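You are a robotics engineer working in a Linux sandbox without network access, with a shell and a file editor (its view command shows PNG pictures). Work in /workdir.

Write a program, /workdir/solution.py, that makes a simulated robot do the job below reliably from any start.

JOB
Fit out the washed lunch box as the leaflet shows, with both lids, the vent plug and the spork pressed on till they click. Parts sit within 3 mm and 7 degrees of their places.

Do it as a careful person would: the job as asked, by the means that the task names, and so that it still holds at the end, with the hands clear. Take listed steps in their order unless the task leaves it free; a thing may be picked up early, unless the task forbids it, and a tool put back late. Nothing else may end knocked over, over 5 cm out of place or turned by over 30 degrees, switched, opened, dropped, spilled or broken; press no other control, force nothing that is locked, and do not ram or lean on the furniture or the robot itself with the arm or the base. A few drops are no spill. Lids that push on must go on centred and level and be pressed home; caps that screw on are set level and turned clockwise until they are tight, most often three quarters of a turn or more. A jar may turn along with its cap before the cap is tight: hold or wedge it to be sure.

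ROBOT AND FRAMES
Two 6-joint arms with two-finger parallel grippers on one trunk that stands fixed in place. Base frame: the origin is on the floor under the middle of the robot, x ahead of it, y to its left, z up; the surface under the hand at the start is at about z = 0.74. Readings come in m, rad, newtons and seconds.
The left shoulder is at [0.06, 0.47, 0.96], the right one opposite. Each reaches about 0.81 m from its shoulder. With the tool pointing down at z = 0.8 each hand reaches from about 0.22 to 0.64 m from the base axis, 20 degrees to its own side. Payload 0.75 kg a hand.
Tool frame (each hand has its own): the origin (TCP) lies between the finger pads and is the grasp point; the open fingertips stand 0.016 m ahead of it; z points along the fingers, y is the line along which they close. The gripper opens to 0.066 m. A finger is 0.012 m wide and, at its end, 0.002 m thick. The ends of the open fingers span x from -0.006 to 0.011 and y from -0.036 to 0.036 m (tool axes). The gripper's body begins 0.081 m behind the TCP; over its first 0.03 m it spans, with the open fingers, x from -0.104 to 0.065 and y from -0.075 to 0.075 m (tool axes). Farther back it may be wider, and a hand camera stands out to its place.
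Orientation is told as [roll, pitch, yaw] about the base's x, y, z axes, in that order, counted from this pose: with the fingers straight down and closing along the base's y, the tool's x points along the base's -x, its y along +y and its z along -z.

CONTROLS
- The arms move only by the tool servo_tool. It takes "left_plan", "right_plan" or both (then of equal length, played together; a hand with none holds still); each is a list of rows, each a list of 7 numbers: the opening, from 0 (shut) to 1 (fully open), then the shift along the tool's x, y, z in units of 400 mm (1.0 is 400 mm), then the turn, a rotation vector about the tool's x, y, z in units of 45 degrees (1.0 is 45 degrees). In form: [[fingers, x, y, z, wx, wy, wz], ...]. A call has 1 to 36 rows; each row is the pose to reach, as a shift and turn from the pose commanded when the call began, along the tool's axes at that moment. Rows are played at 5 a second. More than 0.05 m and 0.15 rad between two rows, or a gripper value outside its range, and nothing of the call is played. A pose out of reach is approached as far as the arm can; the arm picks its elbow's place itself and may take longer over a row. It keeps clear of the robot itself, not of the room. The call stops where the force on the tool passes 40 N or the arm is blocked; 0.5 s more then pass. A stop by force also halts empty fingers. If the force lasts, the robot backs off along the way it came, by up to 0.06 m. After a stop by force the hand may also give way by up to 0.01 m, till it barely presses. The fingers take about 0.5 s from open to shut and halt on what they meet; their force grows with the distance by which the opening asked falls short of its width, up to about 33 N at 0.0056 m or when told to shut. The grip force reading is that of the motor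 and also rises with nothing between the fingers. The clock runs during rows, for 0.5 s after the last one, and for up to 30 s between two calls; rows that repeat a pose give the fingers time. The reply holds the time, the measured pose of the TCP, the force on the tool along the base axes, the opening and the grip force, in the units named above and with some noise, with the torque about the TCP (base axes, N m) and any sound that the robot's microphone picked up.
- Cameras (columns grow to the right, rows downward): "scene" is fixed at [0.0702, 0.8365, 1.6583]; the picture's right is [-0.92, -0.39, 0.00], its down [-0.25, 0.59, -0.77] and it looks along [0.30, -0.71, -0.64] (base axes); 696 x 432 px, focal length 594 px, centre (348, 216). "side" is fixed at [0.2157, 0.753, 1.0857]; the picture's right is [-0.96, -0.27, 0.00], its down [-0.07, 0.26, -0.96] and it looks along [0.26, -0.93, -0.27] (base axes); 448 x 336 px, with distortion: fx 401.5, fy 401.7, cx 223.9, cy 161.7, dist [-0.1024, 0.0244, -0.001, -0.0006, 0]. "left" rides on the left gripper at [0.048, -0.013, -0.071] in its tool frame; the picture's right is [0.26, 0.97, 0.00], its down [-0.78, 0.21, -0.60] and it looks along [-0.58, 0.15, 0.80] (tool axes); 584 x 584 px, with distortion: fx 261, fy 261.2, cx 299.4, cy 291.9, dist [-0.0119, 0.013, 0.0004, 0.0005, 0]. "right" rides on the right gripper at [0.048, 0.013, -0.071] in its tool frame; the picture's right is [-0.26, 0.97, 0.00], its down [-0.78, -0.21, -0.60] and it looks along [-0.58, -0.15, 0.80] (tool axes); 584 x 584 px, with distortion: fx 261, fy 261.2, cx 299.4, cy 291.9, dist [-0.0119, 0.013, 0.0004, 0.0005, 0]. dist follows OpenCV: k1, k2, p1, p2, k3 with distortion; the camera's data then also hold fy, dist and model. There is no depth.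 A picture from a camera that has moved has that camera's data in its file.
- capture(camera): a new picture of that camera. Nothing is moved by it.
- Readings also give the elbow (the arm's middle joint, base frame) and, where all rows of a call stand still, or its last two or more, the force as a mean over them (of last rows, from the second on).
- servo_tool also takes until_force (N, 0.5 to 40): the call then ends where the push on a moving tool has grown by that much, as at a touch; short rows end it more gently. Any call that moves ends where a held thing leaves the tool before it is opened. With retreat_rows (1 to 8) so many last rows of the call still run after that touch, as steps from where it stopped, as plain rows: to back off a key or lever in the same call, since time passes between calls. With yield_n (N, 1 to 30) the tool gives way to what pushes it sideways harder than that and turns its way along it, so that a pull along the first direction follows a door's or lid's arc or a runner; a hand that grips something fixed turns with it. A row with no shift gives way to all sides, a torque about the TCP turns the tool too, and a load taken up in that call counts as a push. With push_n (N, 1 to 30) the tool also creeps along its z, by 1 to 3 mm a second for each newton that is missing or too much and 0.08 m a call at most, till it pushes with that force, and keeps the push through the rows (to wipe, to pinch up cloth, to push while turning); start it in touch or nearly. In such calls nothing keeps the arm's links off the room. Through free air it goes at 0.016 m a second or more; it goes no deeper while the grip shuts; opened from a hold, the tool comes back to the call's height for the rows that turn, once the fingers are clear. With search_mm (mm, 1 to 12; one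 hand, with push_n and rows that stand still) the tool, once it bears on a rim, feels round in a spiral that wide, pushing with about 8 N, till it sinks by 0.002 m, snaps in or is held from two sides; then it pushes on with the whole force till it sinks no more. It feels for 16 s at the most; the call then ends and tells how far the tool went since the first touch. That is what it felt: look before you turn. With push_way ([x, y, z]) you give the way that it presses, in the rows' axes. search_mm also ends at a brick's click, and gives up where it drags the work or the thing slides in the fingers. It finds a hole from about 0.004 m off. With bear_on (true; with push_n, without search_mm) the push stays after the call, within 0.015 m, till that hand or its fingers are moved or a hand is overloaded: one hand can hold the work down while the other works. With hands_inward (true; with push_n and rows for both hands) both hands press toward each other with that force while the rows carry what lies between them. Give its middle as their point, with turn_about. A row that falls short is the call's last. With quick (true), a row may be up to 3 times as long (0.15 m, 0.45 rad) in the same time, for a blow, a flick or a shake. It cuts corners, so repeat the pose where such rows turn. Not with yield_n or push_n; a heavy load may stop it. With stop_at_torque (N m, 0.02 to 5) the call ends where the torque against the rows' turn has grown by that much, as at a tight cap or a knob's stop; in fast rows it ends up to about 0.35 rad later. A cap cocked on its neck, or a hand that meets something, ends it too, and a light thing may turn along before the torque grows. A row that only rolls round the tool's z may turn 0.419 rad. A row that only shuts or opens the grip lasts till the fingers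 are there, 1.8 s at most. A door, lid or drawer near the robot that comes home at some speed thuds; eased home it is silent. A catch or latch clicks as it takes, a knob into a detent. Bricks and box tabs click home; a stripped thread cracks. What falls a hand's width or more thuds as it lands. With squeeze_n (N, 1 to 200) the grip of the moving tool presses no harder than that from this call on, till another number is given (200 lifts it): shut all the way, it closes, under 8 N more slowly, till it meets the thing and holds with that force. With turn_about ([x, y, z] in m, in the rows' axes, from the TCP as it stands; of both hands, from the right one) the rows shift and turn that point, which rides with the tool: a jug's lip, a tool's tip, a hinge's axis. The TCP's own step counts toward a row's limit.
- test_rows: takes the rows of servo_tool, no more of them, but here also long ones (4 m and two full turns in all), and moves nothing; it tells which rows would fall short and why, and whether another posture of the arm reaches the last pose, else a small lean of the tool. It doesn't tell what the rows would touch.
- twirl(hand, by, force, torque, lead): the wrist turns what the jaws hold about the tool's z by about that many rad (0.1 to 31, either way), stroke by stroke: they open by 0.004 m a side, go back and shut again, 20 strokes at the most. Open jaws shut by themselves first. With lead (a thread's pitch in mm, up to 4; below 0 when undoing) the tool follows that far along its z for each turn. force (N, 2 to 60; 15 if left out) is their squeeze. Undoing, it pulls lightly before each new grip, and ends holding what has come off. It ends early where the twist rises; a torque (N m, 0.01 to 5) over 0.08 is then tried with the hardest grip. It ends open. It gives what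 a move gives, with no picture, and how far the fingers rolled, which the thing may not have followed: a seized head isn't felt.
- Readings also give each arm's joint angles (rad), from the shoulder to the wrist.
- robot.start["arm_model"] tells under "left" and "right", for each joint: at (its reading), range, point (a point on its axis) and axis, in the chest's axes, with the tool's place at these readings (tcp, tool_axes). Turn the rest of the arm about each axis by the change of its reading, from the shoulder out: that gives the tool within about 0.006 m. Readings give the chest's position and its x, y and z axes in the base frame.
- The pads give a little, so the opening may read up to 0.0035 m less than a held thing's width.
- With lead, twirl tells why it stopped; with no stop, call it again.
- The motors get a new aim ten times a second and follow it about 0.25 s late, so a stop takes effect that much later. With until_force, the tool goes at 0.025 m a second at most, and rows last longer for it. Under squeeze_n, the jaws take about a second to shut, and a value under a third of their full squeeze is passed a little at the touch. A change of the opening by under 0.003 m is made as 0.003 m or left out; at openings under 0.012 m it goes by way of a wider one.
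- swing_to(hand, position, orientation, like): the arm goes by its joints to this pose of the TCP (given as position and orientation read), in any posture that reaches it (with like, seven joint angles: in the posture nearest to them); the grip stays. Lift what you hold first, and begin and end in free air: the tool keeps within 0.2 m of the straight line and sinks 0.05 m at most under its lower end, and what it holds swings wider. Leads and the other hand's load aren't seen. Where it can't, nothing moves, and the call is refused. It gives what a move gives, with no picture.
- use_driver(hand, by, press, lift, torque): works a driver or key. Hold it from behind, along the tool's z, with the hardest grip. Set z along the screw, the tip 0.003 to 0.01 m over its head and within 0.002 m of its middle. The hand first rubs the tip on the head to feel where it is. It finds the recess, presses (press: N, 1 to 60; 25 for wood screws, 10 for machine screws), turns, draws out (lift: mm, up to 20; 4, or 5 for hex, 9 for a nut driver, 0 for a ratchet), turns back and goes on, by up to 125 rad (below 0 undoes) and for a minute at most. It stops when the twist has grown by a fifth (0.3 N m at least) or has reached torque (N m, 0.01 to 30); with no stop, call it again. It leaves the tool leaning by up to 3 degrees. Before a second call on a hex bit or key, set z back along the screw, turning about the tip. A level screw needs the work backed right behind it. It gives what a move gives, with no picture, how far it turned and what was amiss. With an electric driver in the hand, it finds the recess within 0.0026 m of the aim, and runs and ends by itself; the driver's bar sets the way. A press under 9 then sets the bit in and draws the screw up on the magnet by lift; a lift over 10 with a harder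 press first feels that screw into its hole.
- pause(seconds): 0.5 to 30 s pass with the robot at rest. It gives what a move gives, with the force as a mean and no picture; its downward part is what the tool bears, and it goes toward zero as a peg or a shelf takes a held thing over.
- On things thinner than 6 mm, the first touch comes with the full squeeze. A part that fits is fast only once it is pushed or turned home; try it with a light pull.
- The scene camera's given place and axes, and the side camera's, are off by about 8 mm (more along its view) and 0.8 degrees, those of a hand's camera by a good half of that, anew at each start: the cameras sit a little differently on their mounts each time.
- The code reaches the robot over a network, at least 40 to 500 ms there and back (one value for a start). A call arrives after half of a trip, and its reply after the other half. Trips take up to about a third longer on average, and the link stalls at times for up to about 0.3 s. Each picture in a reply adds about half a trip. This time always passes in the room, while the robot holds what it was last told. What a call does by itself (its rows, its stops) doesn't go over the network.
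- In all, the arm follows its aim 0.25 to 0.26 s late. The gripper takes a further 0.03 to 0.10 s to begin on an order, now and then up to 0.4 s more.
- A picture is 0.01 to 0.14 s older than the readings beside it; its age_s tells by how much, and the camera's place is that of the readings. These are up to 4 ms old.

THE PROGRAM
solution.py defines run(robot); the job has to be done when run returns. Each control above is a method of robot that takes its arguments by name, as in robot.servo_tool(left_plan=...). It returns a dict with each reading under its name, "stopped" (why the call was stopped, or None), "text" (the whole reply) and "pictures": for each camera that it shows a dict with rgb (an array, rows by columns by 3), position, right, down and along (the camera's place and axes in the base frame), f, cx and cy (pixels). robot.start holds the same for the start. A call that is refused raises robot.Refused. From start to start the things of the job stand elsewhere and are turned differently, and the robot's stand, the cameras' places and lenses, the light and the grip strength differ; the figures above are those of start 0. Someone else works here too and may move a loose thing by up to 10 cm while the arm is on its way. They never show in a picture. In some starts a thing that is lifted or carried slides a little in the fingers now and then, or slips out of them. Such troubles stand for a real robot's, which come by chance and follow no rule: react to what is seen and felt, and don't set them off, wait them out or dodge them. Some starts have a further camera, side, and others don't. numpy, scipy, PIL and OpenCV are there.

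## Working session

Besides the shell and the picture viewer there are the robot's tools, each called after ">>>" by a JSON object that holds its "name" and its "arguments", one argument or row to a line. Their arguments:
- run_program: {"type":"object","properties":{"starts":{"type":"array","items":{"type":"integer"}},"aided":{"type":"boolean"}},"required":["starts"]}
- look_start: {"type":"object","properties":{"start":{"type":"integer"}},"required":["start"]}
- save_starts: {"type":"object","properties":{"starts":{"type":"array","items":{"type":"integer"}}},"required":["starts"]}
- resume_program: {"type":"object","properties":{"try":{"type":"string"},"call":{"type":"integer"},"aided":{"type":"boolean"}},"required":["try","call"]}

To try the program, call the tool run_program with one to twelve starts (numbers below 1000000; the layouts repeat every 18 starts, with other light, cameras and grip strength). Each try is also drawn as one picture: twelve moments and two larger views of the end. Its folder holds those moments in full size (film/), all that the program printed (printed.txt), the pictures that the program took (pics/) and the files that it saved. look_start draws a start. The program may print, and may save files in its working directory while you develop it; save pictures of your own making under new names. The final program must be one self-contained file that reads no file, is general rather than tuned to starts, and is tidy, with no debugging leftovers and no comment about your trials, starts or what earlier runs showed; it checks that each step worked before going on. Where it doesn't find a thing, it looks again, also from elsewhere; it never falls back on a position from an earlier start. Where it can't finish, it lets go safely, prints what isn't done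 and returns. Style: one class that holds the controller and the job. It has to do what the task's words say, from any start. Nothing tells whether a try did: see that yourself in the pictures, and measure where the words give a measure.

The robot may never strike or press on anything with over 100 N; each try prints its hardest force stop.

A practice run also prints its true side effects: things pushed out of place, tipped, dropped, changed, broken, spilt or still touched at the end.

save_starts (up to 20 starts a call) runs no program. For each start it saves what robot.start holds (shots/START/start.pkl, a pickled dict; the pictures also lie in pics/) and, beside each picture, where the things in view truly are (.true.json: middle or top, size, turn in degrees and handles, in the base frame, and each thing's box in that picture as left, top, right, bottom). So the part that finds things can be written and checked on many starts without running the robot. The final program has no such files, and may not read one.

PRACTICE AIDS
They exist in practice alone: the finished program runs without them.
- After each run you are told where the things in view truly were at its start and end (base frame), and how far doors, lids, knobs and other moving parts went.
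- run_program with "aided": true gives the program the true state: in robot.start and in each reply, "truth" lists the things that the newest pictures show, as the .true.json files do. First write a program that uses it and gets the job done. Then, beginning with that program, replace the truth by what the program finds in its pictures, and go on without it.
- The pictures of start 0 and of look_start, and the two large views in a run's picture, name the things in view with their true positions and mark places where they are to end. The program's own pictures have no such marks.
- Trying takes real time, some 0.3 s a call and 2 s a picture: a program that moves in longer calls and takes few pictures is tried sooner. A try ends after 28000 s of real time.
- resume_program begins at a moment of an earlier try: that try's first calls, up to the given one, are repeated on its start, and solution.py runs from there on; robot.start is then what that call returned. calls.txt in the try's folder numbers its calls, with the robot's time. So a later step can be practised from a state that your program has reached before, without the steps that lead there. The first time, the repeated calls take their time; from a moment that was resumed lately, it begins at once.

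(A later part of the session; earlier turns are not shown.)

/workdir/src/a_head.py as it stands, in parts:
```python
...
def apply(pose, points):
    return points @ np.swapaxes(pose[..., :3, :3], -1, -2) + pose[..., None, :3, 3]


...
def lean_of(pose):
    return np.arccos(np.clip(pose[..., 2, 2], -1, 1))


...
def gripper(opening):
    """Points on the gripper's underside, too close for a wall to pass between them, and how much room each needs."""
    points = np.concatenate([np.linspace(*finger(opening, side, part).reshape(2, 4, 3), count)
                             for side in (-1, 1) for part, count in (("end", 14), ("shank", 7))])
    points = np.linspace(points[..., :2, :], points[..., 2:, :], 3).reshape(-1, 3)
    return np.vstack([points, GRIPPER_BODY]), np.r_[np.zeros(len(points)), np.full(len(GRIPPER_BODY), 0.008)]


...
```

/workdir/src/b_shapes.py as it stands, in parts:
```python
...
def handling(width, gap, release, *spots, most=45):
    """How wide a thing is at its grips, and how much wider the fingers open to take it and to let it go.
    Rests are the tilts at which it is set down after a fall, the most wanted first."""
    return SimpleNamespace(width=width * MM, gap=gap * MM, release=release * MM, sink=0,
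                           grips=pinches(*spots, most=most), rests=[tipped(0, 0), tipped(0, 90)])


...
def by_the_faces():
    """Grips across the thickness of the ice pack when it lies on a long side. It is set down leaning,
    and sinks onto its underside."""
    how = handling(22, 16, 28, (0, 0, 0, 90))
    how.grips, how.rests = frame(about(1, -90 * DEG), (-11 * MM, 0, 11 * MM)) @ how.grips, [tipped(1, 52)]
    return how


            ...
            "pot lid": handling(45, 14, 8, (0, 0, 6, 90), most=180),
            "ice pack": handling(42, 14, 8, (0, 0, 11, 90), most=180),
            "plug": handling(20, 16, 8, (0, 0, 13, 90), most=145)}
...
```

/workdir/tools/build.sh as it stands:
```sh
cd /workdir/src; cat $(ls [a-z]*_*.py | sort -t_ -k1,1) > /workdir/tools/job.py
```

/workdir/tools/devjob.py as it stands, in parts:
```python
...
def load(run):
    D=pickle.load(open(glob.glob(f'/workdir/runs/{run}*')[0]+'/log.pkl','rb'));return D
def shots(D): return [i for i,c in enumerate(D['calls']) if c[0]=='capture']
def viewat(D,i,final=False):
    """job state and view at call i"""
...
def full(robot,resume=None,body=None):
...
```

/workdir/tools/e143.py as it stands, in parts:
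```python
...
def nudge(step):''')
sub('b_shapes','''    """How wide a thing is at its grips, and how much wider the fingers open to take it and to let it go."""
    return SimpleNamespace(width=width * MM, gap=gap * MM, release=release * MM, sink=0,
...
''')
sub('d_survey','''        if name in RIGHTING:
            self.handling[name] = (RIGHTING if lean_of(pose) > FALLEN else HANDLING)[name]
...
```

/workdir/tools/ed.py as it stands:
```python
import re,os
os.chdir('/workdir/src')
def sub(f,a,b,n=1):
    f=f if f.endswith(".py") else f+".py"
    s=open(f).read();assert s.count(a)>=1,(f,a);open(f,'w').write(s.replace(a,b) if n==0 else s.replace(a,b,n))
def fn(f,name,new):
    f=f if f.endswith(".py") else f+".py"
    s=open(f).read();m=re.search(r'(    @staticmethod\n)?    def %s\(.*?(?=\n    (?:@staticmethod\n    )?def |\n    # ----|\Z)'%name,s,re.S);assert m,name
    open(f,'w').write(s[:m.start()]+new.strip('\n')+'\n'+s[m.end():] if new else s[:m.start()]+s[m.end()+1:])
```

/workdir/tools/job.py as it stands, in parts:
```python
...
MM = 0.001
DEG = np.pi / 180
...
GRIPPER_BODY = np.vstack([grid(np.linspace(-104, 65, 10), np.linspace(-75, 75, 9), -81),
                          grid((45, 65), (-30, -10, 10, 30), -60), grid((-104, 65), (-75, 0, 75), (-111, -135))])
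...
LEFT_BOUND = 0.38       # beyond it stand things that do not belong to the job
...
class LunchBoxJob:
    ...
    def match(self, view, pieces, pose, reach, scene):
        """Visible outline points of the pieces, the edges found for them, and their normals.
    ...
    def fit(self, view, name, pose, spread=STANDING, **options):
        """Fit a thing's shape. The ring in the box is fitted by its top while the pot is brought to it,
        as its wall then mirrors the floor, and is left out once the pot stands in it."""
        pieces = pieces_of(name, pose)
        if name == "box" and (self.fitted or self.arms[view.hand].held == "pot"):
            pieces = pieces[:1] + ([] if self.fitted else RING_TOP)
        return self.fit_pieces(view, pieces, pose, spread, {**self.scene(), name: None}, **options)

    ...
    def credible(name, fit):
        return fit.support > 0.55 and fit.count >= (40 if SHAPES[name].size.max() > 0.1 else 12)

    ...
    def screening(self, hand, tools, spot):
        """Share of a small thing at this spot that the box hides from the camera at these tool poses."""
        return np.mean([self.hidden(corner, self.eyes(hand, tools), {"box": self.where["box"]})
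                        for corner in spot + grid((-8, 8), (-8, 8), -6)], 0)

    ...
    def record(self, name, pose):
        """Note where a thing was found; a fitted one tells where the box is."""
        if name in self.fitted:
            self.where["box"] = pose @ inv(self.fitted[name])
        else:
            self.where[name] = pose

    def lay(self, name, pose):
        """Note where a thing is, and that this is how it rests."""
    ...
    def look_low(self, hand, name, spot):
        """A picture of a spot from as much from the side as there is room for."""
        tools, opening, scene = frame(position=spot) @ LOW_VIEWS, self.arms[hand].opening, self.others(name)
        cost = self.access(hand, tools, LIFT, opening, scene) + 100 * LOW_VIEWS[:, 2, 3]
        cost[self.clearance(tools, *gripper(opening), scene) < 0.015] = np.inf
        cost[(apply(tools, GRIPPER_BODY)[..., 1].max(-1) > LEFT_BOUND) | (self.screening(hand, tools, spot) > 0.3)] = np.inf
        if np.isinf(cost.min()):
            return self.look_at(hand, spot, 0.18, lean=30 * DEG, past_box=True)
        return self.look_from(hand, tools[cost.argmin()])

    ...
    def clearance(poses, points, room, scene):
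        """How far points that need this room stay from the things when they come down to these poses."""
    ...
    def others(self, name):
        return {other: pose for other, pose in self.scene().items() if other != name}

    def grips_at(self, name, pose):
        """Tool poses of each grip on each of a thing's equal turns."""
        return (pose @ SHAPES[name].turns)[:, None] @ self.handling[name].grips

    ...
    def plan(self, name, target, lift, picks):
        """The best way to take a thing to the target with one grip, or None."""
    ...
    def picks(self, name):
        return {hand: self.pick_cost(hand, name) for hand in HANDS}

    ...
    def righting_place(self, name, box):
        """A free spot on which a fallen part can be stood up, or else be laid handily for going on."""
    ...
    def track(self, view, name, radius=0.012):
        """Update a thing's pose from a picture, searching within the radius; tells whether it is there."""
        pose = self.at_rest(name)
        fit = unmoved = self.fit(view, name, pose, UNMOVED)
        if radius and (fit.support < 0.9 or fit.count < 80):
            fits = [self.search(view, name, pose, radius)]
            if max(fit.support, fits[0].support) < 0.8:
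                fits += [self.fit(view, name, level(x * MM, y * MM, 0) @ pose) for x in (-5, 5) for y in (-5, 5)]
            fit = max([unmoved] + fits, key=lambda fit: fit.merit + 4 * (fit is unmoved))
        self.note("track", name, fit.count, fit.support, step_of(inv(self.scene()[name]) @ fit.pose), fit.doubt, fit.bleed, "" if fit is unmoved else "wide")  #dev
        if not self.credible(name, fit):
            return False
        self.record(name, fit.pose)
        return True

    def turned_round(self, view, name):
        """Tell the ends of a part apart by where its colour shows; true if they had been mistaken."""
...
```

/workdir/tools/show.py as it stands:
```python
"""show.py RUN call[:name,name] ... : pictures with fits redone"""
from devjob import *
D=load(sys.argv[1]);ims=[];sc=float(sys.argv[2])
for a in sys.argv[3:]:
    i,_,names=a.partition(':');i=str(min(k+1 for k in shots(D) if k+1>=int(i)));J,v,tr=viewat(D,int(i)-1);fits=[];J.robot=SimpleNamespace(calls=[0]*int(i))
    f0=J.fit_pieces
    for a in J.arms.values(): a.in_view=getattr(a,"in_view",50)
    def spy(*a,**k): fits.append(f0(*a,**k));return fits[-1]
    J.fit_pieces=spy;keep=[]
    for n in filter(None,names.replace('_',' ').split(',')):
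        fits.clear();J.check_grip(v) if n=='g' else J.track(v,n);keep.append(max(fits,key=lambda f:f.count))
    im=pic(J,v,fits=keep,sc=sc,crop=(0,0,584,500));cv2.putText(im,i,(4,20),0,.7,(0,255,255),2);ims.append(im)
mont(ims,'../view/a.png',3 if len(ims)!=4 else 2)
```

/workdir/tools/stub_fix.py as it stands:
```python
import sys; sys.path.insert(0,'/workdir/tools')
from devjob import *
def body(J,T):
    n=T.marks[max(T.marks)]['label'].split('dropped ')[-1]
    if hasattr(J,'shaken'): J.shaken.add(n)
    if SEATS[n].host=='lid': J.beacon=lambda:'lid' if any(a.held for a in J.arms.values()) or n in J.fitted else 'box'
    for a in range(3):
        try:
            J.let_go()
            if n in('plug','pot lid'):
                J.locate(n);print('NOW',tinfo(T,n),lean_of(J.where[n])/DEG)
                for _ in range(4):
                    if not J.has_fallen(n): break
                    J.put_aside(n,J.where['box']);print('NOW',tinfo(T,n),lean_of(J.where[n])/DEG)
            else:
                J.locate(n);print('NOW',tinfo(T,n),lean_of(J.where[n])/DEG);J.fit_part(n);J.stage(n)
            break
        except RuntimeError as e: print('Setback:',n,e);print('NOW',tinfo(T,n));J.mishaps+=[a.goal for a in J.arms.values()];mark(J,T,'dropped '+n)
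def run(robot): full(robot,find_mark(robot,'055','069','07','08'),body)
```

View /workdir/view/a.png

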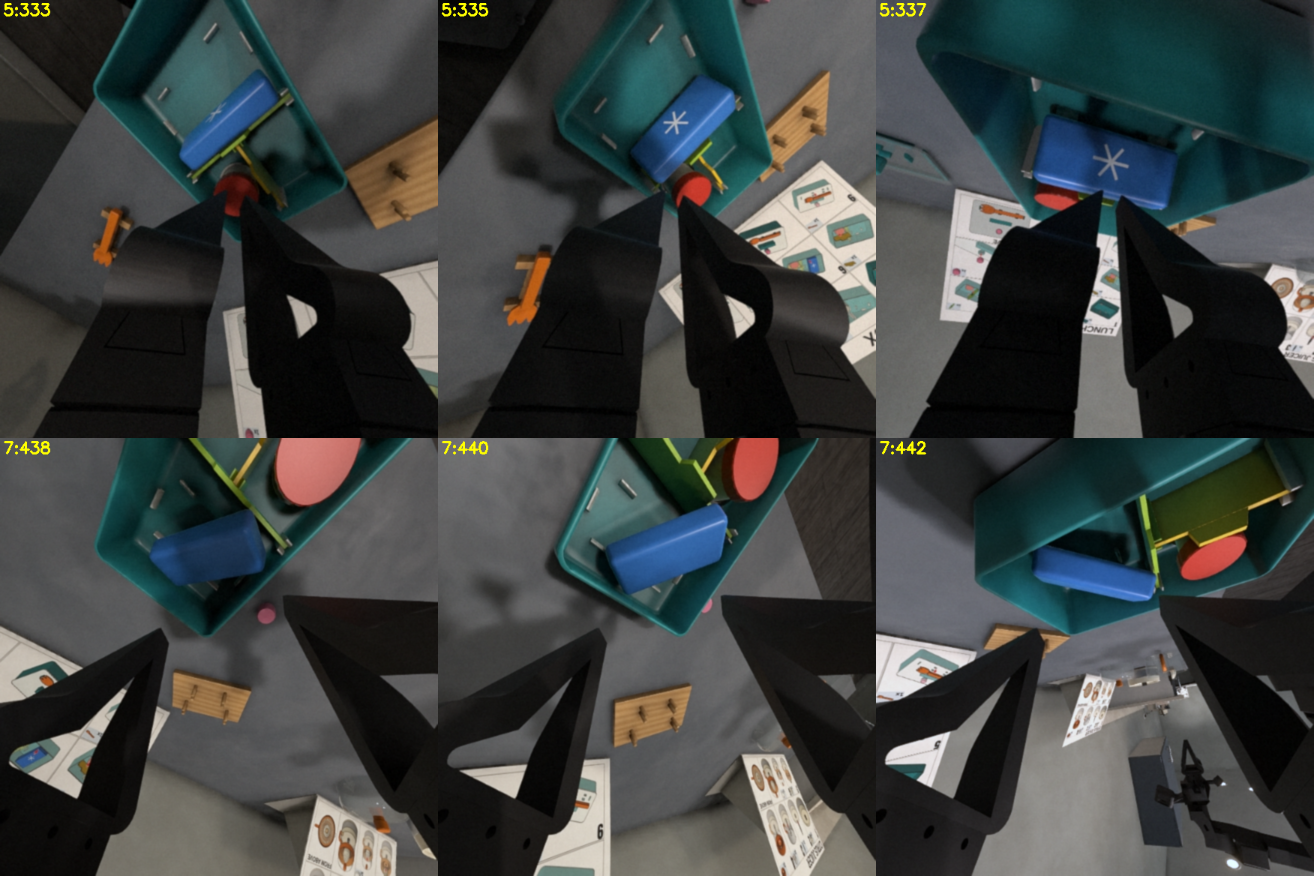

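```bash
cd /workdir/tools; cat slips2.py; python slips2.py 2>&1 | tail -30 | cut -c1-200
```

```text
from devjob import *
for r in sys.argv[1:]:
    D=load(r);last=None;print(r)
    for i in shots(D):
        n,kw,rec,st=D['calls'][i];st=pickle.loads(st);h=kw['camera'];arm=st['arms'][h]
        if not arm.held: continue
        J=LunchBoxJob(SimpleNamespace(start=D['start']));vars(J).update(st)
        for k in HANDS: J.arms[k].errors=D['arms'][k].errors
        t=next((t for t in rec['truth'] if t['name']==TN.get(arm.held,arm.held)),None)
        if t is None: print(i+1,arm.held,'not in view');continue
        p=apply(inv(J.tool(h)),np.array([t['centre']]))[0]/MM
        if last is None or last[0]!=arm.held or norm(p-last[1])>2 or abs(t['tilt']-last[2])>2: print(' ',i+1,arm.held,p,'tilt',t['tilt'],'w %.1f'%(J.reading[h+'_width']*1e3),'' if last is None or last[0]!=arm.held else '<<<')
        last=arm.held,p,t['tilt']
```

```bash
cd /workdir/runs; for s in 3 4; do echo == $s; grep -v "  down\|lowered\|  press\|flake\|line up\|track box" 085_start$s/full.txt | sed -n '/MARK short/,$p' | cut -c1-170 | head -48; done
```

```text
== 3
MARK short divider 303
[305] track ice pack 186 0.97 [ 0.2 -3.   0.2  0.1  0.   0.1] [0.1 0.1 0.3 0.3 0.3 0.1] -0.21 
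[309] track ice pack 203 0.94 [-0.2 -0.3  0.1  0.2 -0.1 -0. ] [0.1 0.1 0.3 0.2 0.3 0.1] -0.13 
[318] closed 41.2 [-1.3 -0.   0.1] 0.06 33.4
[320] grip ice pack 207 0.87 [ 0.2 -0.  -0.1  0.   0.1 -0.1] -0.47 
DROPPED ice pack tumbling
trouble: dropped on purpose
FELL ice pack {'centre': [0.33, 0.139, 0.751], 'yaw': 114.0, 'tilt': 0, 'foot_top_z': [0.74, 0.762]} [-12.1 117.1]
MARK dropped ice pack 345
[347] track ice pack 183 0.97 [ 0.6  0.4 -0.4  0.   0.   0.1] [0.1 0.1 0.4 0.3 0.3 0.1] -0.19 
[347] ===== ice pack left 1.0 0.0
[351] track ice pack 206 0.94 [-0.   0.2  0.2  0.1 -0.  -0.1] [0.1 0.1 0.3 0.2 0.3 0.1] -0.1 
[359] closed 41.2 [-0.6 -0.  -0.6] 0.28 32.8
[361] grip ice pack 205 0.88 [ 0.2 -0.  -0.8  0.1  0.4  0. ] -0.39 
[363] grip ice pack 207 0.88 [-0.  -0.1  0.  -0.  -0.   0. ] -0.38 
[372] grip ice pack 205 0.87 [ 0.1 -0.1 -0.1  0.   0.1 -0. ] -0.36 
[381] grip ice pack 206 0.87 [ 0.1 -0.1  0.   0.  -0.5 -0.1] -0.55 
[395]   other 199 0.85 [-0.4 -0.2  0.  -0.   0.1  0. ]
[395] grip ice pack 149 0.64 [-0.1 -0.2  0.1 -0.1 -0.6 -0.1] -0.49 
[395] sunk 0.18 [-0.2  0.6  0.1  0.   0.  -0.5]
[398] snaps 0
[400] measure ice pack 159 0.96 159 0.96 [ 0.6 -0.7  0.3 -0.1  0.  -0.2] [0.1 0.1 0.4 0.2 0.2 0.1]
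RESULT ice pack t call 345 tilt 0 z [0.74, 0.762] at [-12. 117.] done tilt 0 calls 55
[402] track ice pack 187 0.95 [ 0.6 -0.7  0.3 -0.1  0.1 -0.2] [0.1 0.1 0.3 0.3 0.3 0.1] -0.53 
no plan ice pack
[417] closed 2.5 [ 0.1 -0.   0.2] 0.28 33.3
[419] grip box 115 0.98 [ 1.  -0.3  0.2  0.   0.1  0. ] -0.07 
[421] grip box 109 0.98 [ 0.  -0.1  0.1  0.1  0.1  0.1] -0.18 
[438] track ice pack 0 0.0 [-0.  -0.  -0.3  0.1 -0.1 -0. ] [1.5 1.5 0.7 0.3 0.3 1. ] 0.0 
trouble: the ice pack does not lie as expected
FELL ice pack {'centre': [0.463, -0.162, 0.755], 'yaw': 120.0, 'tilt': 0, 'foot_top_z': [0.744, 0.766]} [-42.2  -1.1]
MARK dropped ice pack 444
[447] track ice pack 0 0.0 [-0.  -0.  -0.3  0.1 -0.1 -0. ] [1.5 1.5 0.7 0.3 0.3 1. ] 0.0 
[452] track ice pack 173 0.91 [-4.4 -0.9  0.9  0.1 -0.  -0.6] [0.1 0.1 0.5 0.3 0.3 0.1] 0.05 
[466] closed 2.5 [ 0.1 -0.   0.4] 0.17 32.9
[468] grip box 89 0.98 [ 0.4 -0.2  1.4  0.5 -0.2 -0. ] -0.28 
[470] grip box 90 0.98 [ 0.  -0.1  0.1  0.1 -0.   0.1] -0.08 
[483] ===== ice pack right 1.02 0.0
[487] track ice pack 0 0.0 [-0.  -0.  -0.9 -0.1  0.  -0. ] [1.5 1.5 0.7 0.3 0.3 1. ] 0.0 
Setback: the ice pack does not lie as expected
[494] track ice pack 0 0.0 [-0.  -0.  -0.9 -0.1  0.  -0. ] [1.5 1.5 0.7 0.3 0.3 1. ] 0.0 
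[498] track ice pack 161 0.9 [-1.2 -2.6  2.1 -0.3  0.   0.2] [0.1 0.1 0.4 0.3 0.3 0.1] 0.25 
[500] measure ice pack 147 0.97 147 0.97 [ 1.  -0.1 -0.1 -0.1  0.  -0.4] [0.1 0.1 0.4 0.2 0.2 0.1]
RESULT ice pack c call 444 tilt 0 z [0.744, 0.766] at [-42.  -1.] done tilt 0 calls 56
[502] track ice pack 161 0.91 [ 1.  -0.  -0.2 -0.1  0.1 -0.3] [0.1 0.1 0.4 0.3 0.3 0.1] -0.07 
no plan ice pack
[517] closed 2.5 [ 0.7 -0.   1.2] 0.02 33.3
[519] grip box 114 0.98 [-0.   0.  -0.   0.  -0.  -0.1] 0.01 
== 4
MARK short divider 273
[275] track ice pack 198 0.97 [-1.2 -1.2  0.2  0.   0.  -0.2] [0.1 0.1 0.3 0.3 0.3 0.1] -0.24 
[279] track ice pack 231 0.94 [-0.5 -0.5  0.1  0.3 -0.1  0. ] [0.1 0.  0.2 0.2 0.3 0.1] -0.27 
[290] closed 41.3 [-0.  -0.  -1.4] 0.35 33.1
[292] grip ice pack 247 0.91 [-0.1  0.1 -0.5  0.5 -0.   0.3] -0.46 
DROPPED ice pack tumbling
trouble: dropped on purpose
FELL ice pack {'centre': [0.373, -0.126, 0.751], 'yaw': -86.0, 'tilt': 0, 'foot_top_z': [0.74, 0.762]} [  16. -167.]
MARK dropped ice pack 302
[311] study ice pack [ 359.8 -129.3  747.2] [(457, 1, 0, 0, [0.99, 0.98, 0.99]), (457, 1, 0, 0, [0.99, 0.98, 0.99]), (455, 1, 0, 0, [0.99, 0.97, 0.99]), (161, 41, 41, 14,
[313] track ice pack 187 0.98 [ 0.6  1.1 -0.1  0.1 -0.  -0. ] [0.1 0.1 0.3 0.3 0.3 0.1] -0.24 
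[313] ===== ice pack right 1.55 -5.0
[317] track ice pack 231 0.95 [ 0.  -0.3  0.2  0.1  0.1  0.1] [0.1 0.1 0.3 0.2 0.3 0.1] -0.16 
[324] closed 41.3 [-0.1  0.  -0.5] 0.14 32.4
[326] grip ice pack 225 0.89 [ 0.  -0.1 -0.5 -0.3  0.   0.4] -0.46 
[328] grip ice pack 229 0.9 [-0.   0.  -0.1 -0.1 -0.  -0. ] -0.55 
[334] grip ice pack 224 0.88 [ 0.  -0.  -0.2 -0.1  0.1 -0. ] -0.41 
[341]   other 198 0.78 [ 0.  -0.   0.2  0.  -0.5  0.1]
[341] grip ice pack 201 0.79 [ 0.1 -0.   0.1 -0.  -0.4  0.1] -0.35 
[346] grip ice pack 205 0.8 [ 0.1 -0.   0.1 -0.  -0.3  0.1] -0.34 
[357]   other 212 0.82 [ 0.   0.  -0.4 -0.  -0.2  0. ]
[357] grip ice pack 193 0.76 [ 0.   0.   0.2  0.  -0.4  0.2] -0.25 
[357] sunk 7.95 [ 1.1  2.1  6.8  2.5 -1.   0.2]
[357] BLOCKED
[360] grip ice pack 219 0.86 [-0.   0.  -0.1 -0.1 -0.1 -0. ] -0.48 
[367] grip ice pack 225 0.88 [ 0.  -0.  -0.1 -0.1 -0.  -0. ] -0.43 
[372] grip ice pack 207 0.81 [ 0.1 -0.  -0.  -0.1 -0.4  0. ] -0.45 
[376] grip ice pack 206 0.81 [ 0.1 -0.   0.  -0.  -0.4  0. ] -0.39 
[382] grip ice pack 209 0.82 [ 0.1 -0.   0.  -0.  -0.4  0. ] -0.39 
[391]   other 201 0.79 [-0.2  0.  -0.3 -0.  -0.1  0. ]
[391] grip ice pack 198 0.78 [ 0.   0.   0.2 -0.  -0.5  0.1] -0.27 
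[391] sunk 8.09 [ 1.1  2.3  6.9  2.6 -1.1  0.4]
[391] BLOCKED
[394] grip ice pack 220 0.87 [-0.   0.  -0.1 -0.1 -0.3 -0.1] -0.52 
[402] grip ice pack 227 0.89 [ 0.  -0.  -0.2 -0.1 -0.2 -0.1] -0.44 
[411]   other 210 0.82 [ 0.1 -0.   0.1 -0.  -0.8 -0. ]
[411] grip ice pack 203 0.8 [ 0.1 -0.   0.1 -0.1 -0.6  0. ] -0.39 
[416] grip ice pack 208 0.82 [ 0.1 -0.   0.1 -0.1 -0.7 -0. ] -0.38 
[427]   other 210 0.82 [ 0.   0.  -0.3 -0.  -0.3 -0.1]
[427] grip ice pack 197 0.77 [ 0.   0.   0.1 -0.  -0.7  0. ] -0.29 
[427] sunk 7.89 [ 1.5  2.7  6.7  2.2 -1.   0.1]
[427] BLOCKED
[430] grip ice pack 225 0.89 [-0.   0.  -0.1 -0.1 -0.4 -0.1] -0.49 
[437] grip ice pack 227 0.89 [ 0.  -0.  -0.1 -0.1 -0.3 -0.1] -0.45 
[442]   other 205 0.81 [ 0.  -0.1  0.4 -0.  -0.7 -0.1]
[442] grip ice pack 198 0.78 [ 0.1 -0.   0.  -0.1 -0.7 -0.1] -0.47 
[445] grip ice pack 208 0.82 [ 0.1 -0.   0.  -0.1 -0.7 -0.1] -0.44 
[453]   other 211 0.83 [-0.1 -0.  -0.2 -0.  -0.4 -0.1]
```

```bash
cd /workdir/runs; grep -v "flake" 085_start4/full.txt | awk -F'[][]' '$2>=326 && $2<=358' | cut -c1-150; grep -v "  down\|lowered\|  press\|flake\|line up\|track box\|grip\|other" 085_start4/full.txt | sed -n '/^\[453/,$p;/^\[46/,$p' | uniq | cut -c1-170 | head -30; cd ../tools; python show.py 085_start4 .75 346:g,box 357:g 391:g
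```

```text
[326] grip ice pack 225 0.89 [ 0.  -0.1 -0.5 -0.3  0.   0.4] -0.46 
[328] grip ice pack 229 0.9 [-0.   0.  -0.1 -0.1 -0.  -0. ] -0.55 
[328] track box 116 0.98 [ 0.8 -0.1  0.8  0.2 -0.2  0.1] [0.1 0.1 0.3 0.1 0.2 0.1] 0.18 
[330]     down [  0.6   0.5 -24.6  -0.2   0.1   0. ] [0.4, 0.6, 0.4]
[331]     down [ 0.9  1.  -6.3 -0.1  0.  -0. ] [0.4, 0.7, 0.8]
[332]     down [ 1.   1.2 -3.  -0.   0.   0.1] [-1.0, -0.3, 0.1]
[333]     down [ 0.  -0.1  0.5 -0.2  0.2 -0. ] [0.9, 0.5, -0.2]
[333]   lowered 4 [ 0.  -0.1  0.5 -0.2  0.2 -0. ]
[334] grip ice pack 224 0.88 [ 0.  -0.  -0.2 -0.1  0.1 -0. ] -0.41 
[334] track box 84 0.98 [ 0.4  0.3  0.7 -0.   0.   0.2] [0.1 0.4 0.3 0.3 0.2 0.1] 0.18 
[334] line up 66.0 [ 0.5 -0.   1.2 -0.3  0.3  0.2]
[334]   lowered 0 [ 0.5 -0.   1.2 -0.3  0.3  0.2]
[335]     down [  0.7  -0.6 -32.8  -0.4   0.3   0.3] [0.6, 0.4, 0.4]
[336]     down [  0.9  -0.4 -17.3  -0.5   0.4   0.2] [1.1, 0.4, -0.1]
[337]     down [ 0.8  0.4 -4.9 -0.4  0.4  0. ] [-1.2, 0.4, 0.7]
[338]     down [ 0.4  1.1  1.7 -0.4  0.4  0. ] [0.6, 1.4, -0.1]
[340]   lowered 6 [-0.1  0.   1.4 -0.8  0.5 -0.1]
[341]   other 198 0.78 [ 0.  -0.   0.2  0.  -0.5  0.1]
[341] grip ice pack 201 0.79 [ 0.1 -0.   0.1 -0.  -0.4  0.1] -0.35 
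[341] track box 52 0.96 [ 0.   2.  -0.4 -0.1  0.2 -0.8] [1.5 1.1 0.5 0.3 0.2 0.6] 0.07 
[341] line up 18.0 [-0.1  2.6  1.2 -0.8  0.7 -0.8]
[345]   lowered 4 [ 0.5  0.1  2.6 -1.3  1.  -0. ]
[346] grip ice pack 205 0.8 [ 0.1 -0.   0.1 -0.  -0.3  0.1] -0.34 
[346] track box 52 0.96 [ 0.   1.  -0.5 -0.  -0.1 -0.3] [1.5 1.1 0.5 0.3 0.2 0.6] 0.04 
[346] line up 18.0 [ 0.5  1.4  2.1 -1.3  0.9 -0.3]
[351]   lowered 5 [ 0.9 -0.6  2.  -2.   0.7  0. ]
[352]     down [ -0.3  -2.3 -23.5  -2.5   1.   -0. ] [-0.1, -0.1, 1.4]
[353]     down [ -0.3  -0.6 -20.   -2.2   0.8  -0. ] [-0.8, -2.2, -0.3]
[354]     down [ -0.6  -1.1 -17.4  -2.3   0.8  -0. ] [-0.6, -0.4, 0.5]
[355]     down [ -0.8  -1.5 -15.7  -2.4   0.9  -0. ] [0.7, 0.9, 0.0]
[356]     down [ -1.1  -2.1 -14.8  -2.5   1.   -0.2] [-0.7, -1.1, 3.9]
[357]   other 212 0.82 [ 0.   0.  -0.4 -0.  -0.2  0. ]
[357] grip ice pack 193 0.76 [ 0.   0.   0.2  0.  -0.4  0.2] -0.25 
[357] sunk 7.95 [ 1.1  2.1  6.8  2.5 -1.   0.2]
[357] BLOCKED
[453] sunk 8.26 [ 0.5  2.1  7.1  1.7 -0.8  0.4]
[453] BLOCKED
[481] sunk 7.4 [ 0.7  3.4  6.2  3.1 -1.3 -0. ]
[481] BLOCKED
[518] sunk 6.81 [ 1.7  3.5  5.6  4.3 -1.4 -0.2]
[518] BLOCKED
Setback: the ice pack does not go into its place
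[549] study ice pack [ 362.  -128.4  747.2] [(448, 1, 0, 0, [0.99, 0.97, 0.98]), (448, 1, 0, 0, [0.99, 0.97, 0.98]), (446, 1, 0, 0, [0.99, 0.96, 0.98]), (446, 1, 0, 0, [0
[551] track ice pack 185 0.98 [-1.  -0.7 -0.1 -0.1 -0.  -0.1] [0.1 0.1 0.3 0.3 0.3 0.1] -0.25 
[551] ===== ice pack right 1.82 0.0
[555] track ice pack 220 0.95 [ 0.  -0.4 -0.1  0.1  0.   0.1] [0.1 0.1 0.3 0.2 0.3 0.1] -0.17 
[562] closed 41.3 [-0.8 -0.  -0.9] -0.08 32.8
[595] sunk 2.01 [-1.4 -1.5  1.4 -0.4  0.7 -0. ]
[598] snaps 0
[600] measure ice pack 158 0.94 158 0.94 [ 0.4 -0.1  0.3  0.   0.  -0.2] [0.1 0.1 0.4 0.2 0.2 0.1]
RESULT ice pack t call 302 tilt 0 z [0.74, 0.762] at [  16. -167.] done tilt 0 calls 298
[609] study ice pack [304.8  43.2 761. ] [(348, 3, 0, 2, [0.97, 0.97, 0.9]), (344, 3, 0, 2, [0.97, 0.98, 0.88]), (147, 23, 23, 9, [0.7, 0.74, 0.46]), (137, 25, 25, 9, [0.
[611] track ice pack 168 0.86 [ 2.4  4.3  1.9 -0.   0.   0.5] [0.1 0.1 0.4 0.3 0.3 0.1] 0.32 wide
no plan ice pack
[625] closed 2.3 [ 0.5 -0.   0.1] -0.37 33.3
[628] STOPPED stopped in row 4 (right hand): the held thing left the tool; the commanded pose is now the measured one
trouble: the box slipped out of the fingers
Traceback (most recent call last):
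  File "/workdir/tools/devjob.py", line 34, in devrun
    try: body(J,T)
         ~~~~^^^^^
  File "solution.py", line 42, in body
    drops(J,T,'ice pack',rng.permutation(list('ctctt')),rng)
    ~~~~~^^^^^^^^^^^^^^^^^^^^^^^^^^^^^^^^^^^^^^^^^^^^^^^^^^^
  File "solution.py", line 29, in drops
[346] grip ice pack 205 0.8 [ 0.1 -0.   0.1 -0.  -0.3  0.1] -0.34 
[346] track box 52 0.96 [ 0.   1.  -0.5 -0.  -0.1 -0.3] [1.5 1.1 0.5 0.3 0.2 0.6] 0.04 
[357]   other 192 0.76 [-0.2  0.   0.4  0.  -0.3  0.1]
[357] grip ice pack 193 0.76 [ 0.   0.   0.2  0.  -0.4  0.2] -0.25 
[391]   other 193 0.76 [-0.1  0.   0.3  0.  -0.6  0.1]
[391] grip ice pack 198 0.78 [ 0.   0.   0.2 -0.  -0.5  0.1] -0.27 
```

View /workdir/view/a.png

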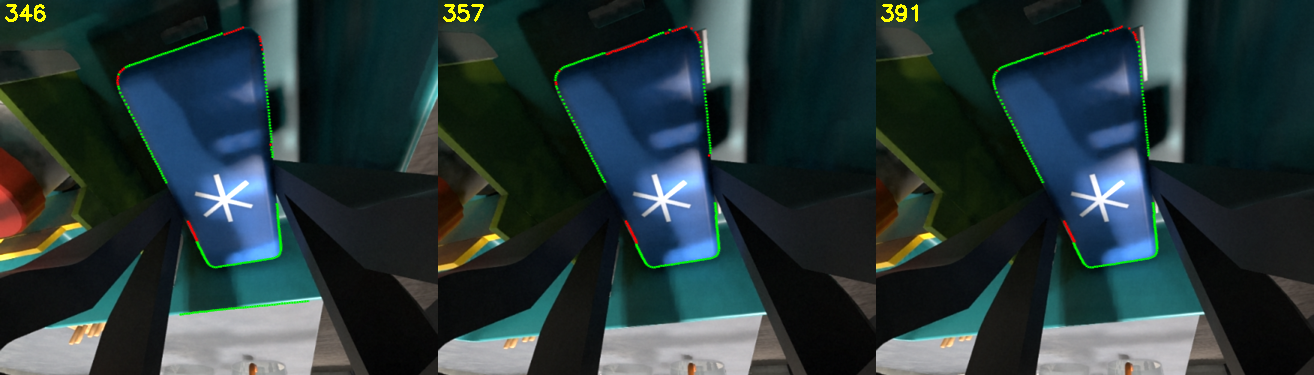

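```bash
cd /workdir/runs; python - <<'E'
import glob,re,numpy as np,collections
R=collections.defaultdict(list);S=collections.defaultdict(list)
for f in sorted(glob.glob('0[78]*/full.txt')):
    L=open(f).read().split('\n');cur=None
    for i,l in enumerate(L):
        m=re.match(r'\[\d+\] ===== (ice pack|pot lid|pot|lid|plug|spork|long divider|short divider) ',l)
        if m: cur=m.group(1)
        m=re.match(r'\[\d+\] track (box|lid) (\d+) ([\d.]+) \[(.*?)\] \[(.*?)\]',l)
        if m and i+1<len(L):
            n=re.match(r'\[\d+\] line up ([\d.]+)',L[i+1])
            if n and float(n.group(1))<20:
                R[cur].append((int(m.group(2)),float(m.group(3)),*map(float,m.group(4).split()),*map(float,m.group(5).split()),f[:14]))
        m=re.match(r'\[\d+\] sunk ([-\d.]+)',l)
        if m: S[cur].append((float(m.group(1)),'BLOCKED' in L[i+1],f[:14]))
np.set_printoptions(precision=1,suppress=True,linewidth=200)
for k,v in R.items():
    a=np.array([x[:-1] for x in v]);ok=(a[:,0]>=40)&(a[:,1]>.55);d=np.hypot(a[:,2],a[:,3])
    print(k,len(a),'credible',ok.sum(),'count',np.percentile(a[ok,0],(10,50,90)),'step',np.percentile(d[ok],(50,80,95,100)),'blocked',sum(s[1] for s in S[k]),'of',len(S[k]),collections.Counter(s[2] for s in S[k] if s[1]).most_common(6))
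for x in R['ice pack']:
    if x[0]>=40 and x[1]>.55 and np.hypot(x[2],x[3])>1.2: print(np.array(x[:-1]),x[-1])
E
```

```text
pot 77 credible 77 count [115.  181.  226.8] step [0.4 0.6 1.3 3.9] blocked 0 of 73 []
pot lid 83 credible 83 count [ 90.6 143.  215.8] step [0.2 0.4 0.9 1.6] blocked 9 of 82 [('077_start76/fu', 6), ('077_start77/fu', 1), ('082_start117/f', 1), ('085_start7/ful', 1)]
ice pack 85 credible 85 count [ 48.   80.  140.8] step [0.7 1.  1.8 2. ] blocked 9 of 77 [('085_start4/ful', 6), ('079_start90/fu', 2), ('076_start68/fu', 1)]
plug 64 credible 64 count [327. 411. 551.] step [0.3 0.4 0.5 0.8] blocked 0 of 64 []
spork 82 credible 74 count [199.3 271.5 331.9] step [0.2 0.3 0.6 1.1] blocked 19 of 82 [('076_start64/fu', 8), ('077_start84/fu', 6), ('076_start63/fu', 5)]
[95.   1.   0.   1.7  0.1  0.1 -0.5 -0.1  0.6  1.   0.5  0.3  0.2  0.3] 076_start63/fu
[55.   1.  -0.5 -1.1 -0.2  0.1  0.2 -0.1  0.4  1.   0.5  0.3  0.1  0.2] 076_start68/fu
[88.   0.9  0.  -1.3 -0.   0.2  0.2 -0.   0.3  0.9  0.6  0.3  0.2  0.2] 076_start68/fu
[44.   1.   0.9  1.5 -0.   0.3 -0.3  0.3  1.3  1.1  0.5  0.3  0.2  0.6] 081_start98/fu
[52.   1.   0.   2.  -0.4 -0.1  0.2 -0.8  1.5  1.1  0.5  0.3  0.2  0.6] 085_start4/ful
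[51.   1.   0.   1.9 -0.5 -0.1  0.2 -0.9  1.5  1.1  0.5  0.3  0.3  0.6] 085_start4/ful
[52.   1.   0.   1.6 -0.6 -0.1  0.2 -0.8  1.5  1.1  0.5  0.3  0.2  0.6] 085_start4/ful
[52.   1.   0.   2.  -0.4 -0.1  0.2 -0.7  1.5  1.1  0.5  0.3  0.3  0.6] 085_start4/ful
[52.   1.   0.   1.8 -0.4 -0.1  0.1 -0.8  1.5  1.1  0.5  0.3  0.3  0.6] 085_start4/ful
[51.   1.   0.   1.8 -0.5 -0.1  0.2 -0.8  1.5  1.1  0.5  0.3  0.3  0.6] 085_start4/ful
[74.   1.  -0.6 -1.5 -0.4 -0.  -0.3 -0.   0.6  0.9  0.5  0.3  0.2  0.3] 085_start4/ful
```

```bash
cd /workdir/runs; grep -l "ice pack.*slipped" */printed.txt | tr '\n' ' '; for f in $(grep -l "ice pack.*slipped" */full.txt); do echo == $f; grep -A6 "STOPPED.*left the tool" $f | grep -v "track box" | grep -B1 -A4 "ice pack slipped" | cut -c1-140| head -6; done
```

```text
027_start4/printed.txt 058_start51/printed.txt 077_start81/printed.txt 079_start92/printed.txt 081_start108/printed.txt 083_start124/printed.txt 083_start127/printed.txt 083_start129/printed.txt 085_start2/printed.txt == 027_start4/full.txt
[314] STOPPED stopped in row 7 (left hand): the held thing left the tool; the commanded pose is now the measured one
Setback: the ice pack slipped out of the fingers
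[321] track ice pack 158 0.96 [  9.9 -46.   -0.5  -0.   -0.    2.1] [0.1 0.1 0.4 0.2 0.3 0.1] -0.13 wide
[321] ===== ice pack left 0.82 0.0
[325] track ice pack 231 0.94 [ 0.5  0.4  0.4  0.1 -0.1  0. ] [0.1 0.  0.2 0.2 0.3 0.1] -0.19 
[326]     down [-0.6 -1.1 -5.4 -0.5 -0.4 -0. ] [0.0, 1.2, 1.3]
== 055_start6/full.txt
== 077_start81/full.txt
[410] STOPPED stopped in row 5 (left hand): the held thing left the tool; the commanded pose is now the measured one
Setback: the ice pack slipped out of the fingers
[418] track ice pack 175 0.97 [-6.5 -2.5 -0.6  0.  -0.1  2.9] [0.1 0.1 0.4 0.3 0.3 0.1] -0.32 
[418] ===== ice pack left 1.9 10.0
[422] track ice pack 185 0.96 [ 0.3  0.1 -0.1 -0.2  0.   0.1] [0.1 0.1 0.3 0.2 0.3 0.1] -0.41 
[423]     down [ 1.4 -0.5 -5.5 -0.3 -0.6  0.5] [0.7, -0.8, 0.8]
== 079_start92/full.txt
[410] STOPPED stopped in row 5 (left hand): the held thing left the tool; the commanded pose is now the measured one
Setback: the ice pack slipped out of the fingers
[420] track ice pack 182 0.96 [-12.    5.4  -0.2   0.1  -0.   -2.3] [0.1 0.1 0.4 0.3 0.3 0.1] -0.3 wide
[422] track ice pack 186 0.96 [-0.2 -0.2 -0.1 -0.   0.  -0. ] [0.1 0.1 0.3 0.3 0.3 0.1] -0.28 
[422] ===== ice pack left 5.76 15.0
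[426] track ice pack 194 0.97 [-0.1  0.8  0.2 -0.  -0.  -0.1] [0.1 0.1 0.3 0.2 0.3 0.1] -0.2 
== 081_start108/full.txt
[414] STOPPED stopped in row 4 (left hand): the held thing left the tool; the commanded pose is now the measured one
Setback: the ice pack slipped out of the fingers
[421] track ice pack 164 0.98 [ -6.8  -9.4  -0.7  -0.1   0.1 -12.9] [0.1 0.1 0.4 0.3 0.3 0.1] -0.52 wide
[421] ===== ice pack left 1.01 0.0
[425] track ice pack 196 0.95 [ 0.1  0.1 -0.5  0.1  0.  -0.1] [0.1 0.1 0.3 0.2 0.3 0.1] -0.38 
[426]     down [-0.6  0.5 -5.6  0.2 -0.  -0.1] [0.3, -0.5, 1.3]
== 085_start2/full.txt
[439] STOPPED stopped in row 4 (left hand): the held thing left the tool; the commanded pose is now the measured one
Setback: the ice pack slipped out of the fingers
[455] study ice pack [383.1 109.  746.4] [(333, 90, 90, 1, [0.98, 0.94, 0.8]), (333, 90, 90, 1, [0.98, 0.94, 0.8]), (305, 90, 90, 1, [0.98, 
[455] flake -0.1 0.94
[455] flake -0.4 0.99
[455] flake -0.3 0.98
```

```bash
cd /workdir; cp -r src src_ctx17; cd tools; cat > e144.py <<'E'
from ed import *
sub('b_shapes','how = handling(22, 16, 28, (0, 0, 0, 90))','how = handling(22, 10, 28, (0, 0, 0, 90), *((0, y, 4, 90) for y in (-28, 28)))')
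sub('b_shapes','"ice pack": handling(42, 14, 8, (0, 0, 11, 90), most=180),','"ice pack": handling(42, 9, 8, *((0, y, 11, 90) for y in (0, -28, 28)), most=180),')
sub('f_hand','''        if not self.credible(name, fit):
            return False
        self.record(name, fit.pose)
        return True

    def turned''','''        if not self.credible(name, fit) or not radius and fit.doubt[:2].max() > 0.7 * MM:
            return False
        self.record(name, fit.pose)
        return True

    def turned''')
sub('d_survey','''        cost[self.clearance(tools, *gripper(opening), scene) < 0.015] = np.inf
        cost[(apply(tools, GRIPPER_BODY)[..., 1].max(-1) > LEFT_BOUND) | (self.screening(hand, tools, spot) > 0.3)] = np.inf
''','''        cost[(self.clearance(tools, *gripper(opening), scene) < 0.015) | (self.screening(hand, tools, spot) > 0.3)
             | (apply(tools, GRIPPER_BODY)[..., 1].max(-1) > LEFT_BOUND)] = np.inf
''')
E
python e144.py; sh build.sh; cat > t40.py <<'E'
from devjob import *
for run,c in (('085_start5',342),('085_start7',455)):
    D=load(run);i=min(k for k in shots(D) if k+1>=c);J,v,tr=viewat(D,i);J.robot=SimpleNamespace(calls=[0])
    n='ice pack';J.lay(n,J.where[n]);print(run,lean_of(J.where[n])/DEG,J.handling[n].width,(inv(J.where['box'])@J.where[n])[:3,3]/MM)
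    for h,p in J.picks(n).items(): print(h,np.isfinite(p).sum(),p.min())
    how=J.handling[n];tools=J.grips_at(n,J.where[n]).reshape(-1,4,4);ok=tools[:,2,2]<-.55
    gap=J.clearance(tools[ok],*gripper(how.width+how.gap),J.others(n));print('best gaps',np.sort(gap)[::-1][:5]/MM,'slant',abs(tools[ok][gap.argmax()][2,1]))
    t=time.time();spot,plan=J.righting_place(n,J.where['box']);print(plan and (plan.hand,plan.cost,lean_of(spot)/DEG,plan.grip[:3,3]/MM),time.time()-t)
E
python t40.py
```

```text
085_start5 76.79952092978984 0.022 [ 2.   2.1 28.6]
left 12 12.972278162367141
right 4 14.735414058218609
best gaps [1.  1.  0.9 0.9 0.8] slant 0.22835901053908186
('left', np.float64(91.35174523712283), np.float64(51.99999999999999), array([-28. , -24.6,  11. ])) 1.349668025970459
085_start7 145.86477805236373 0.042 [-46.  -15.   45.8]
left 0 inf
right 0 inf
best gaps [-0.1 -0.5 -0.6 -0.7 -0.7] slant 0.49756573087050227
None 0.3468000888824463
```

```bash
cd /workdir/tools; cat > t41.py <<'E'
from devjob import *
import job
for run,c in (('085_start7',455),('085_start7',497)):
    D=load(run);i=min(k for k in shots(D) if k+1>=c);J,v,tr=viewat(D,i);J.robot=SimpleNamespace(calls=[0])
    n='ice pack'
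    for y in (-38,-34,-28,0,28,34,38):
      for z in (5,11):
        J.handling[n]=how=handling(42,9,8,(0,y,z,90),most=180)
        print(y,z,[round(float(p.min()),1) for p in J.picks(n).values()],end='; ')
    print()
E
python t41.py
```

```text
-38 5 [inf, inf]; -38 11 [inf, inf]; -34 5 [inf, inf]; -34 11 [inf, inf]; -28 5 [inf, inf]; -28 11 [inf, inf]; 0 5 [inf, inf]; 0 11 [inf, inf]; 28 5 [inf, inf]; 28 11 [inf, inf]; 34 5 [inf, inf]; 34 11 [inf, inf]; 38 5 [inf, inf]; 38 11 [inf, inf]; 
-38 5 [inf, inf]; -38 11 [inf, inf]; -34 5 [inf, inf]; -34 11 [inf, inf]; -28 5 [inf, inf]; -28 11 [inf, inf]; 0 5 [inf, inf]; 0 11 [inf, inf]; 28 5 [inf, inf]; 28 11 [inf, inf]; 34 5 [inf, inf]; 34 11 [inf, inf]; 38 5 [inf, inf]; 38 11 [inf, inf]; 
```

```bash
cd /workdir; cp tools/stub_fix.py solution.py; sed -i "s/'055','069','07','08'/'055','069','07','08','09'/" solution.py tools/stub_fix.py
```

```text
(no output)
```

>>> {"name": "resume_program", "arguments": {
  "try": "085_start5",
  "call": 329,
  "aided": true
}}

```text
start 5: the program ran to its end; ended at 719 s after 137 calls; force stops 0; side effects: none; picture: runs/086_start5/film.png
truly, at the start (base frame, m): lunch box middle [0.506, -0.043, 0.77], turned -94.0 degrees; dressing pot middle [0.424, 0.132, 0.76], turned 146.0 degrees; long divider middle [0.531, 0.154, 0.774], turned -89.0 degrees; short divider middle [0.49, 0.154, 0.774], turned -89.0 degrees; ice pack middle [0.521, 0.329, 0.751], turned -55.0 degrees; dressing pot lid middle [0.355, -0.103, 0.746], turned 53.0 degrees; lunch box lid middle [0.503, -0.267, 0.757], turned -102.0 degrees; vent plug middle [0.406, 0.023, 0.75], turned -69.0 degrees; spork middle [0.363, -0.227, 0.757], turned -72.0 degrees; peg rack middle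 [0.512, 0.154, 0.755], turned -89.0 degrees; spork rest middle [0.361, -0.222, 0.746], turned -72.0 degrees; leaflet middle [0.728, -0.001, 0.873], turned -96.0 degrees; juice jug middle [0.37, 0.556, 0.774], turned -90.0 degrees
truly, at the end (base frame, m): lunch box middle [0.363, 0.026, 0.77], turned 0.0 degrees; dressing pot middle [0.412, -0.002, 0.764], turned 113.0 degrees; long divider middle [0.374, 0.026, 0.768], turned 90.0 degrees; short divider middle [0.413, 0.026, 0.768], turned 0.0 degrees; ice pack middle [0.321, 0.026, 0.755], turned -179.0 degrees; dressing pot lid middle [0.412, -0.002, 0.782], turned 73.0 degrees; lunch box lid middle [0.503, -0.267, 0.757], turned -102.0 degrees; vent plug middle [0.33, 0.146, 0.75], turned -135.0 degrees; spork middle [0.363, -0.227, 0.757], turned -72.0 degrees; peg rack middle [0.511, 0.154, 0.755], turned -90.0 degrees; spork rest middle [0.361, -0.222, 0.746], turned -72.0 degrees; leaflet middle [0.728, -0.001, 0.873], turned -96.0 degrees
Setback: ice pack the ice pack slipped out of the fingers
```

```bash
cd /workdir/runs; grep -v "  down\|lowered\|  press\|flake\|line up\|track box\|other" 086_start5/full.txt | cut -c1-170 | head -50; cat 085_start6/printed.txt | tail -5; grep -n "jug" 085_start6/*.txt | head -3 | cut -c1-300
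```

```text
[339] study ice pack [356.8  32.4 768.2] [(353, 103, 103, 8, [0.98, 0.99, 0.97]), (351, 77, 77, 8, [0.97, 0.99, 0.97]), (351, 77, 77, 8, [0.97, 0.99, 0.97]), (350, 77, 77
NOW {'centre': [0.352, 0.029, 0.771], 'yaw': -180.0, 'tilt': 76, 'foot_top_z': [0.747, 0.794]} 76.55388400173578
[347] study ice pack [356.6  32.4 768.3] [(346, 77, 77, 8, [0.97, 0.97, 0.96]), (344, 77, 77, 9, [0.97, 0.97, 0.95]), (127, 43, 43, 5, [0.41, 0.78, 0.57]), (122, 6, 6, 8,
[347] ===== aside ice pack left 91.96 [580.  328.7 754.9] 52.0 90.0
[351] track ice pack 83 0.8 [-0.2 -1.9 -0.2 -1.1 -0.1  0.3] [0.1 0.4 0.5 0.3 0.3 0.1] 0.37 wide
[357] closed 21.4 [-0.1  0.  -1.4] 0.67 32.7
[359] grip ice pack 41 0.69 [-2.8 -0.1 -0.5  0.2  0.1  0.4] 0.08 
[361] grip ice pack 54 0.93 [-2.6 -0.5  0.3  0.2  0.3  1.4] -0.37 
[381] study ice pack [574.3 319.6 748.3] [(379, 1, 0, 1, [0.97, 0.98, 0.98]), (377, 1, 0, 1, [0.96, 0.98, 0.98]), (377, 1, 0, 1, [0.96, 0.98, 0.98]), (375, 1, 0, 1, [0.95
[383] track ice pack 169 0.97 [-1.1  0.2  0.1 -0.1 -0.   0.6] [0.1 0.1 0.4 0.3 0.3 0.1] -0.24 
[383] ===== ice pack left 0.75 0.0
[387] track ice pack 180 0.96 [-0.3  0.   0.3  0.1 -0.  -0.1] [0.1 0.1 0.3 0.2 0.3 0.1] -0.16 
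[395] closed 41.0 [-0.2  0.   0. ] -0.29 32.8
[397] grip ice pack 147 0.9 [0.5 0.3 0.1 0.  0.  0.1] -0.17 
[398] heard: thud
stopped in row 6 (left hand): the held thing left the tool; the commanded pose is now the measured one
[398] STOPPED stopped in row 6 (left hand): the held thing left the tool; the commanded pose is now the measured one
Setback: ice pack the ice pack slipped out of the fingers
NOW {'centre': [0.578, 0.314, 0.751], 'yaw': -97.0, 'tilt': 0, 'foot_top_z': [0.74, 0.762]}
MARK dropped ice pack 399
[410] study ice pack [573.5 316.8 749. ] [(363, 1, 0, 1, [0.98, 0.97, 0.97]), (362, 1, 0, 1, [0.98, 0.97, 0.97]), (221, 9, 9, 7, [0.91, 0.94, 0.56]), (131, 51, 51, 19, [0
[412] track ice pack 169 0.98 [-0.8  0.2  0.1 -0.1  0.   0.6] [0.1 0.1 0.4 0.3 0.3 0.1] -0.17 
NOW {'centre': [0.578, 0.314, 0.751], 'yaw': -97.0, 'tilt': 0, 'foot_top_z': [0.74, 0.762]} 0.1025964970068288
[420] study ice pack [573.2 316.6 748.9] [(364, 1, 0, 1, [0.98, 0.98, 0.95]), (363, 1, 0, 1, [0.98, 0.98, 0.94]), (362, 179, 180, 1, [0.98, 0.98, 0.94]), (362, 1, 0, 1, [
[422] track ice pack 167 0.98 [-0.5  0.   0.1 -0.1  0.   0.7] [0.1 0.1 0.4 0.3 0.3 0.1] -0.18 
[422] ===== ice pack left 0.74 0.0
[426] track ice pack 179 0.97 [-0.2 -0.1  0.2 -0.   0.1  0. ] [0.1 0.1 0.3 0.2 0.3 0.1] -0.22 
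[435] closed 41.0 [ 0.3 -0.  -0. ] -0.34 33.2
[437] grip ice pack 147 0.91 [ 0.2  0.3 -0.2 -0.1  0.   0.4] -0.05 
[439] grip ice pack 144 0.89 [ 0.  -0.2 -0.2  0.1 -0.3  0. ] -0.05 
[445] grip ice pack 146 0.9 [ 0.1 -0.2 -0.3  0.   0.   0.1] 0.11 
[452] grip ice pack 146 0.9 [ 0.1 -0.2 -0.1  0.  -0.6 -0.2] 0.03 
[460] grip ice pack 112 0.69 [-0.8 -0.3  0.  -0.1 -0.1 -0.1] -0.27 
[460] sunk 0.7 [-0.3  0.9  0.1  0.5  0.5 -0.1]
[463] snaps 0
[465] measure ice pack 141 0.98 141 0.98 [ 1.1 -0.4  0.1 -0.  -0.1  0.2] [0.1 0.1 0.4 0.2 0.2 0.1]
TRUE ice pack [-42.   0.   4.] -179 tilt 0 [0.744, 0.766]
MARK ice pack 466
Traceback (most recent call last):
```

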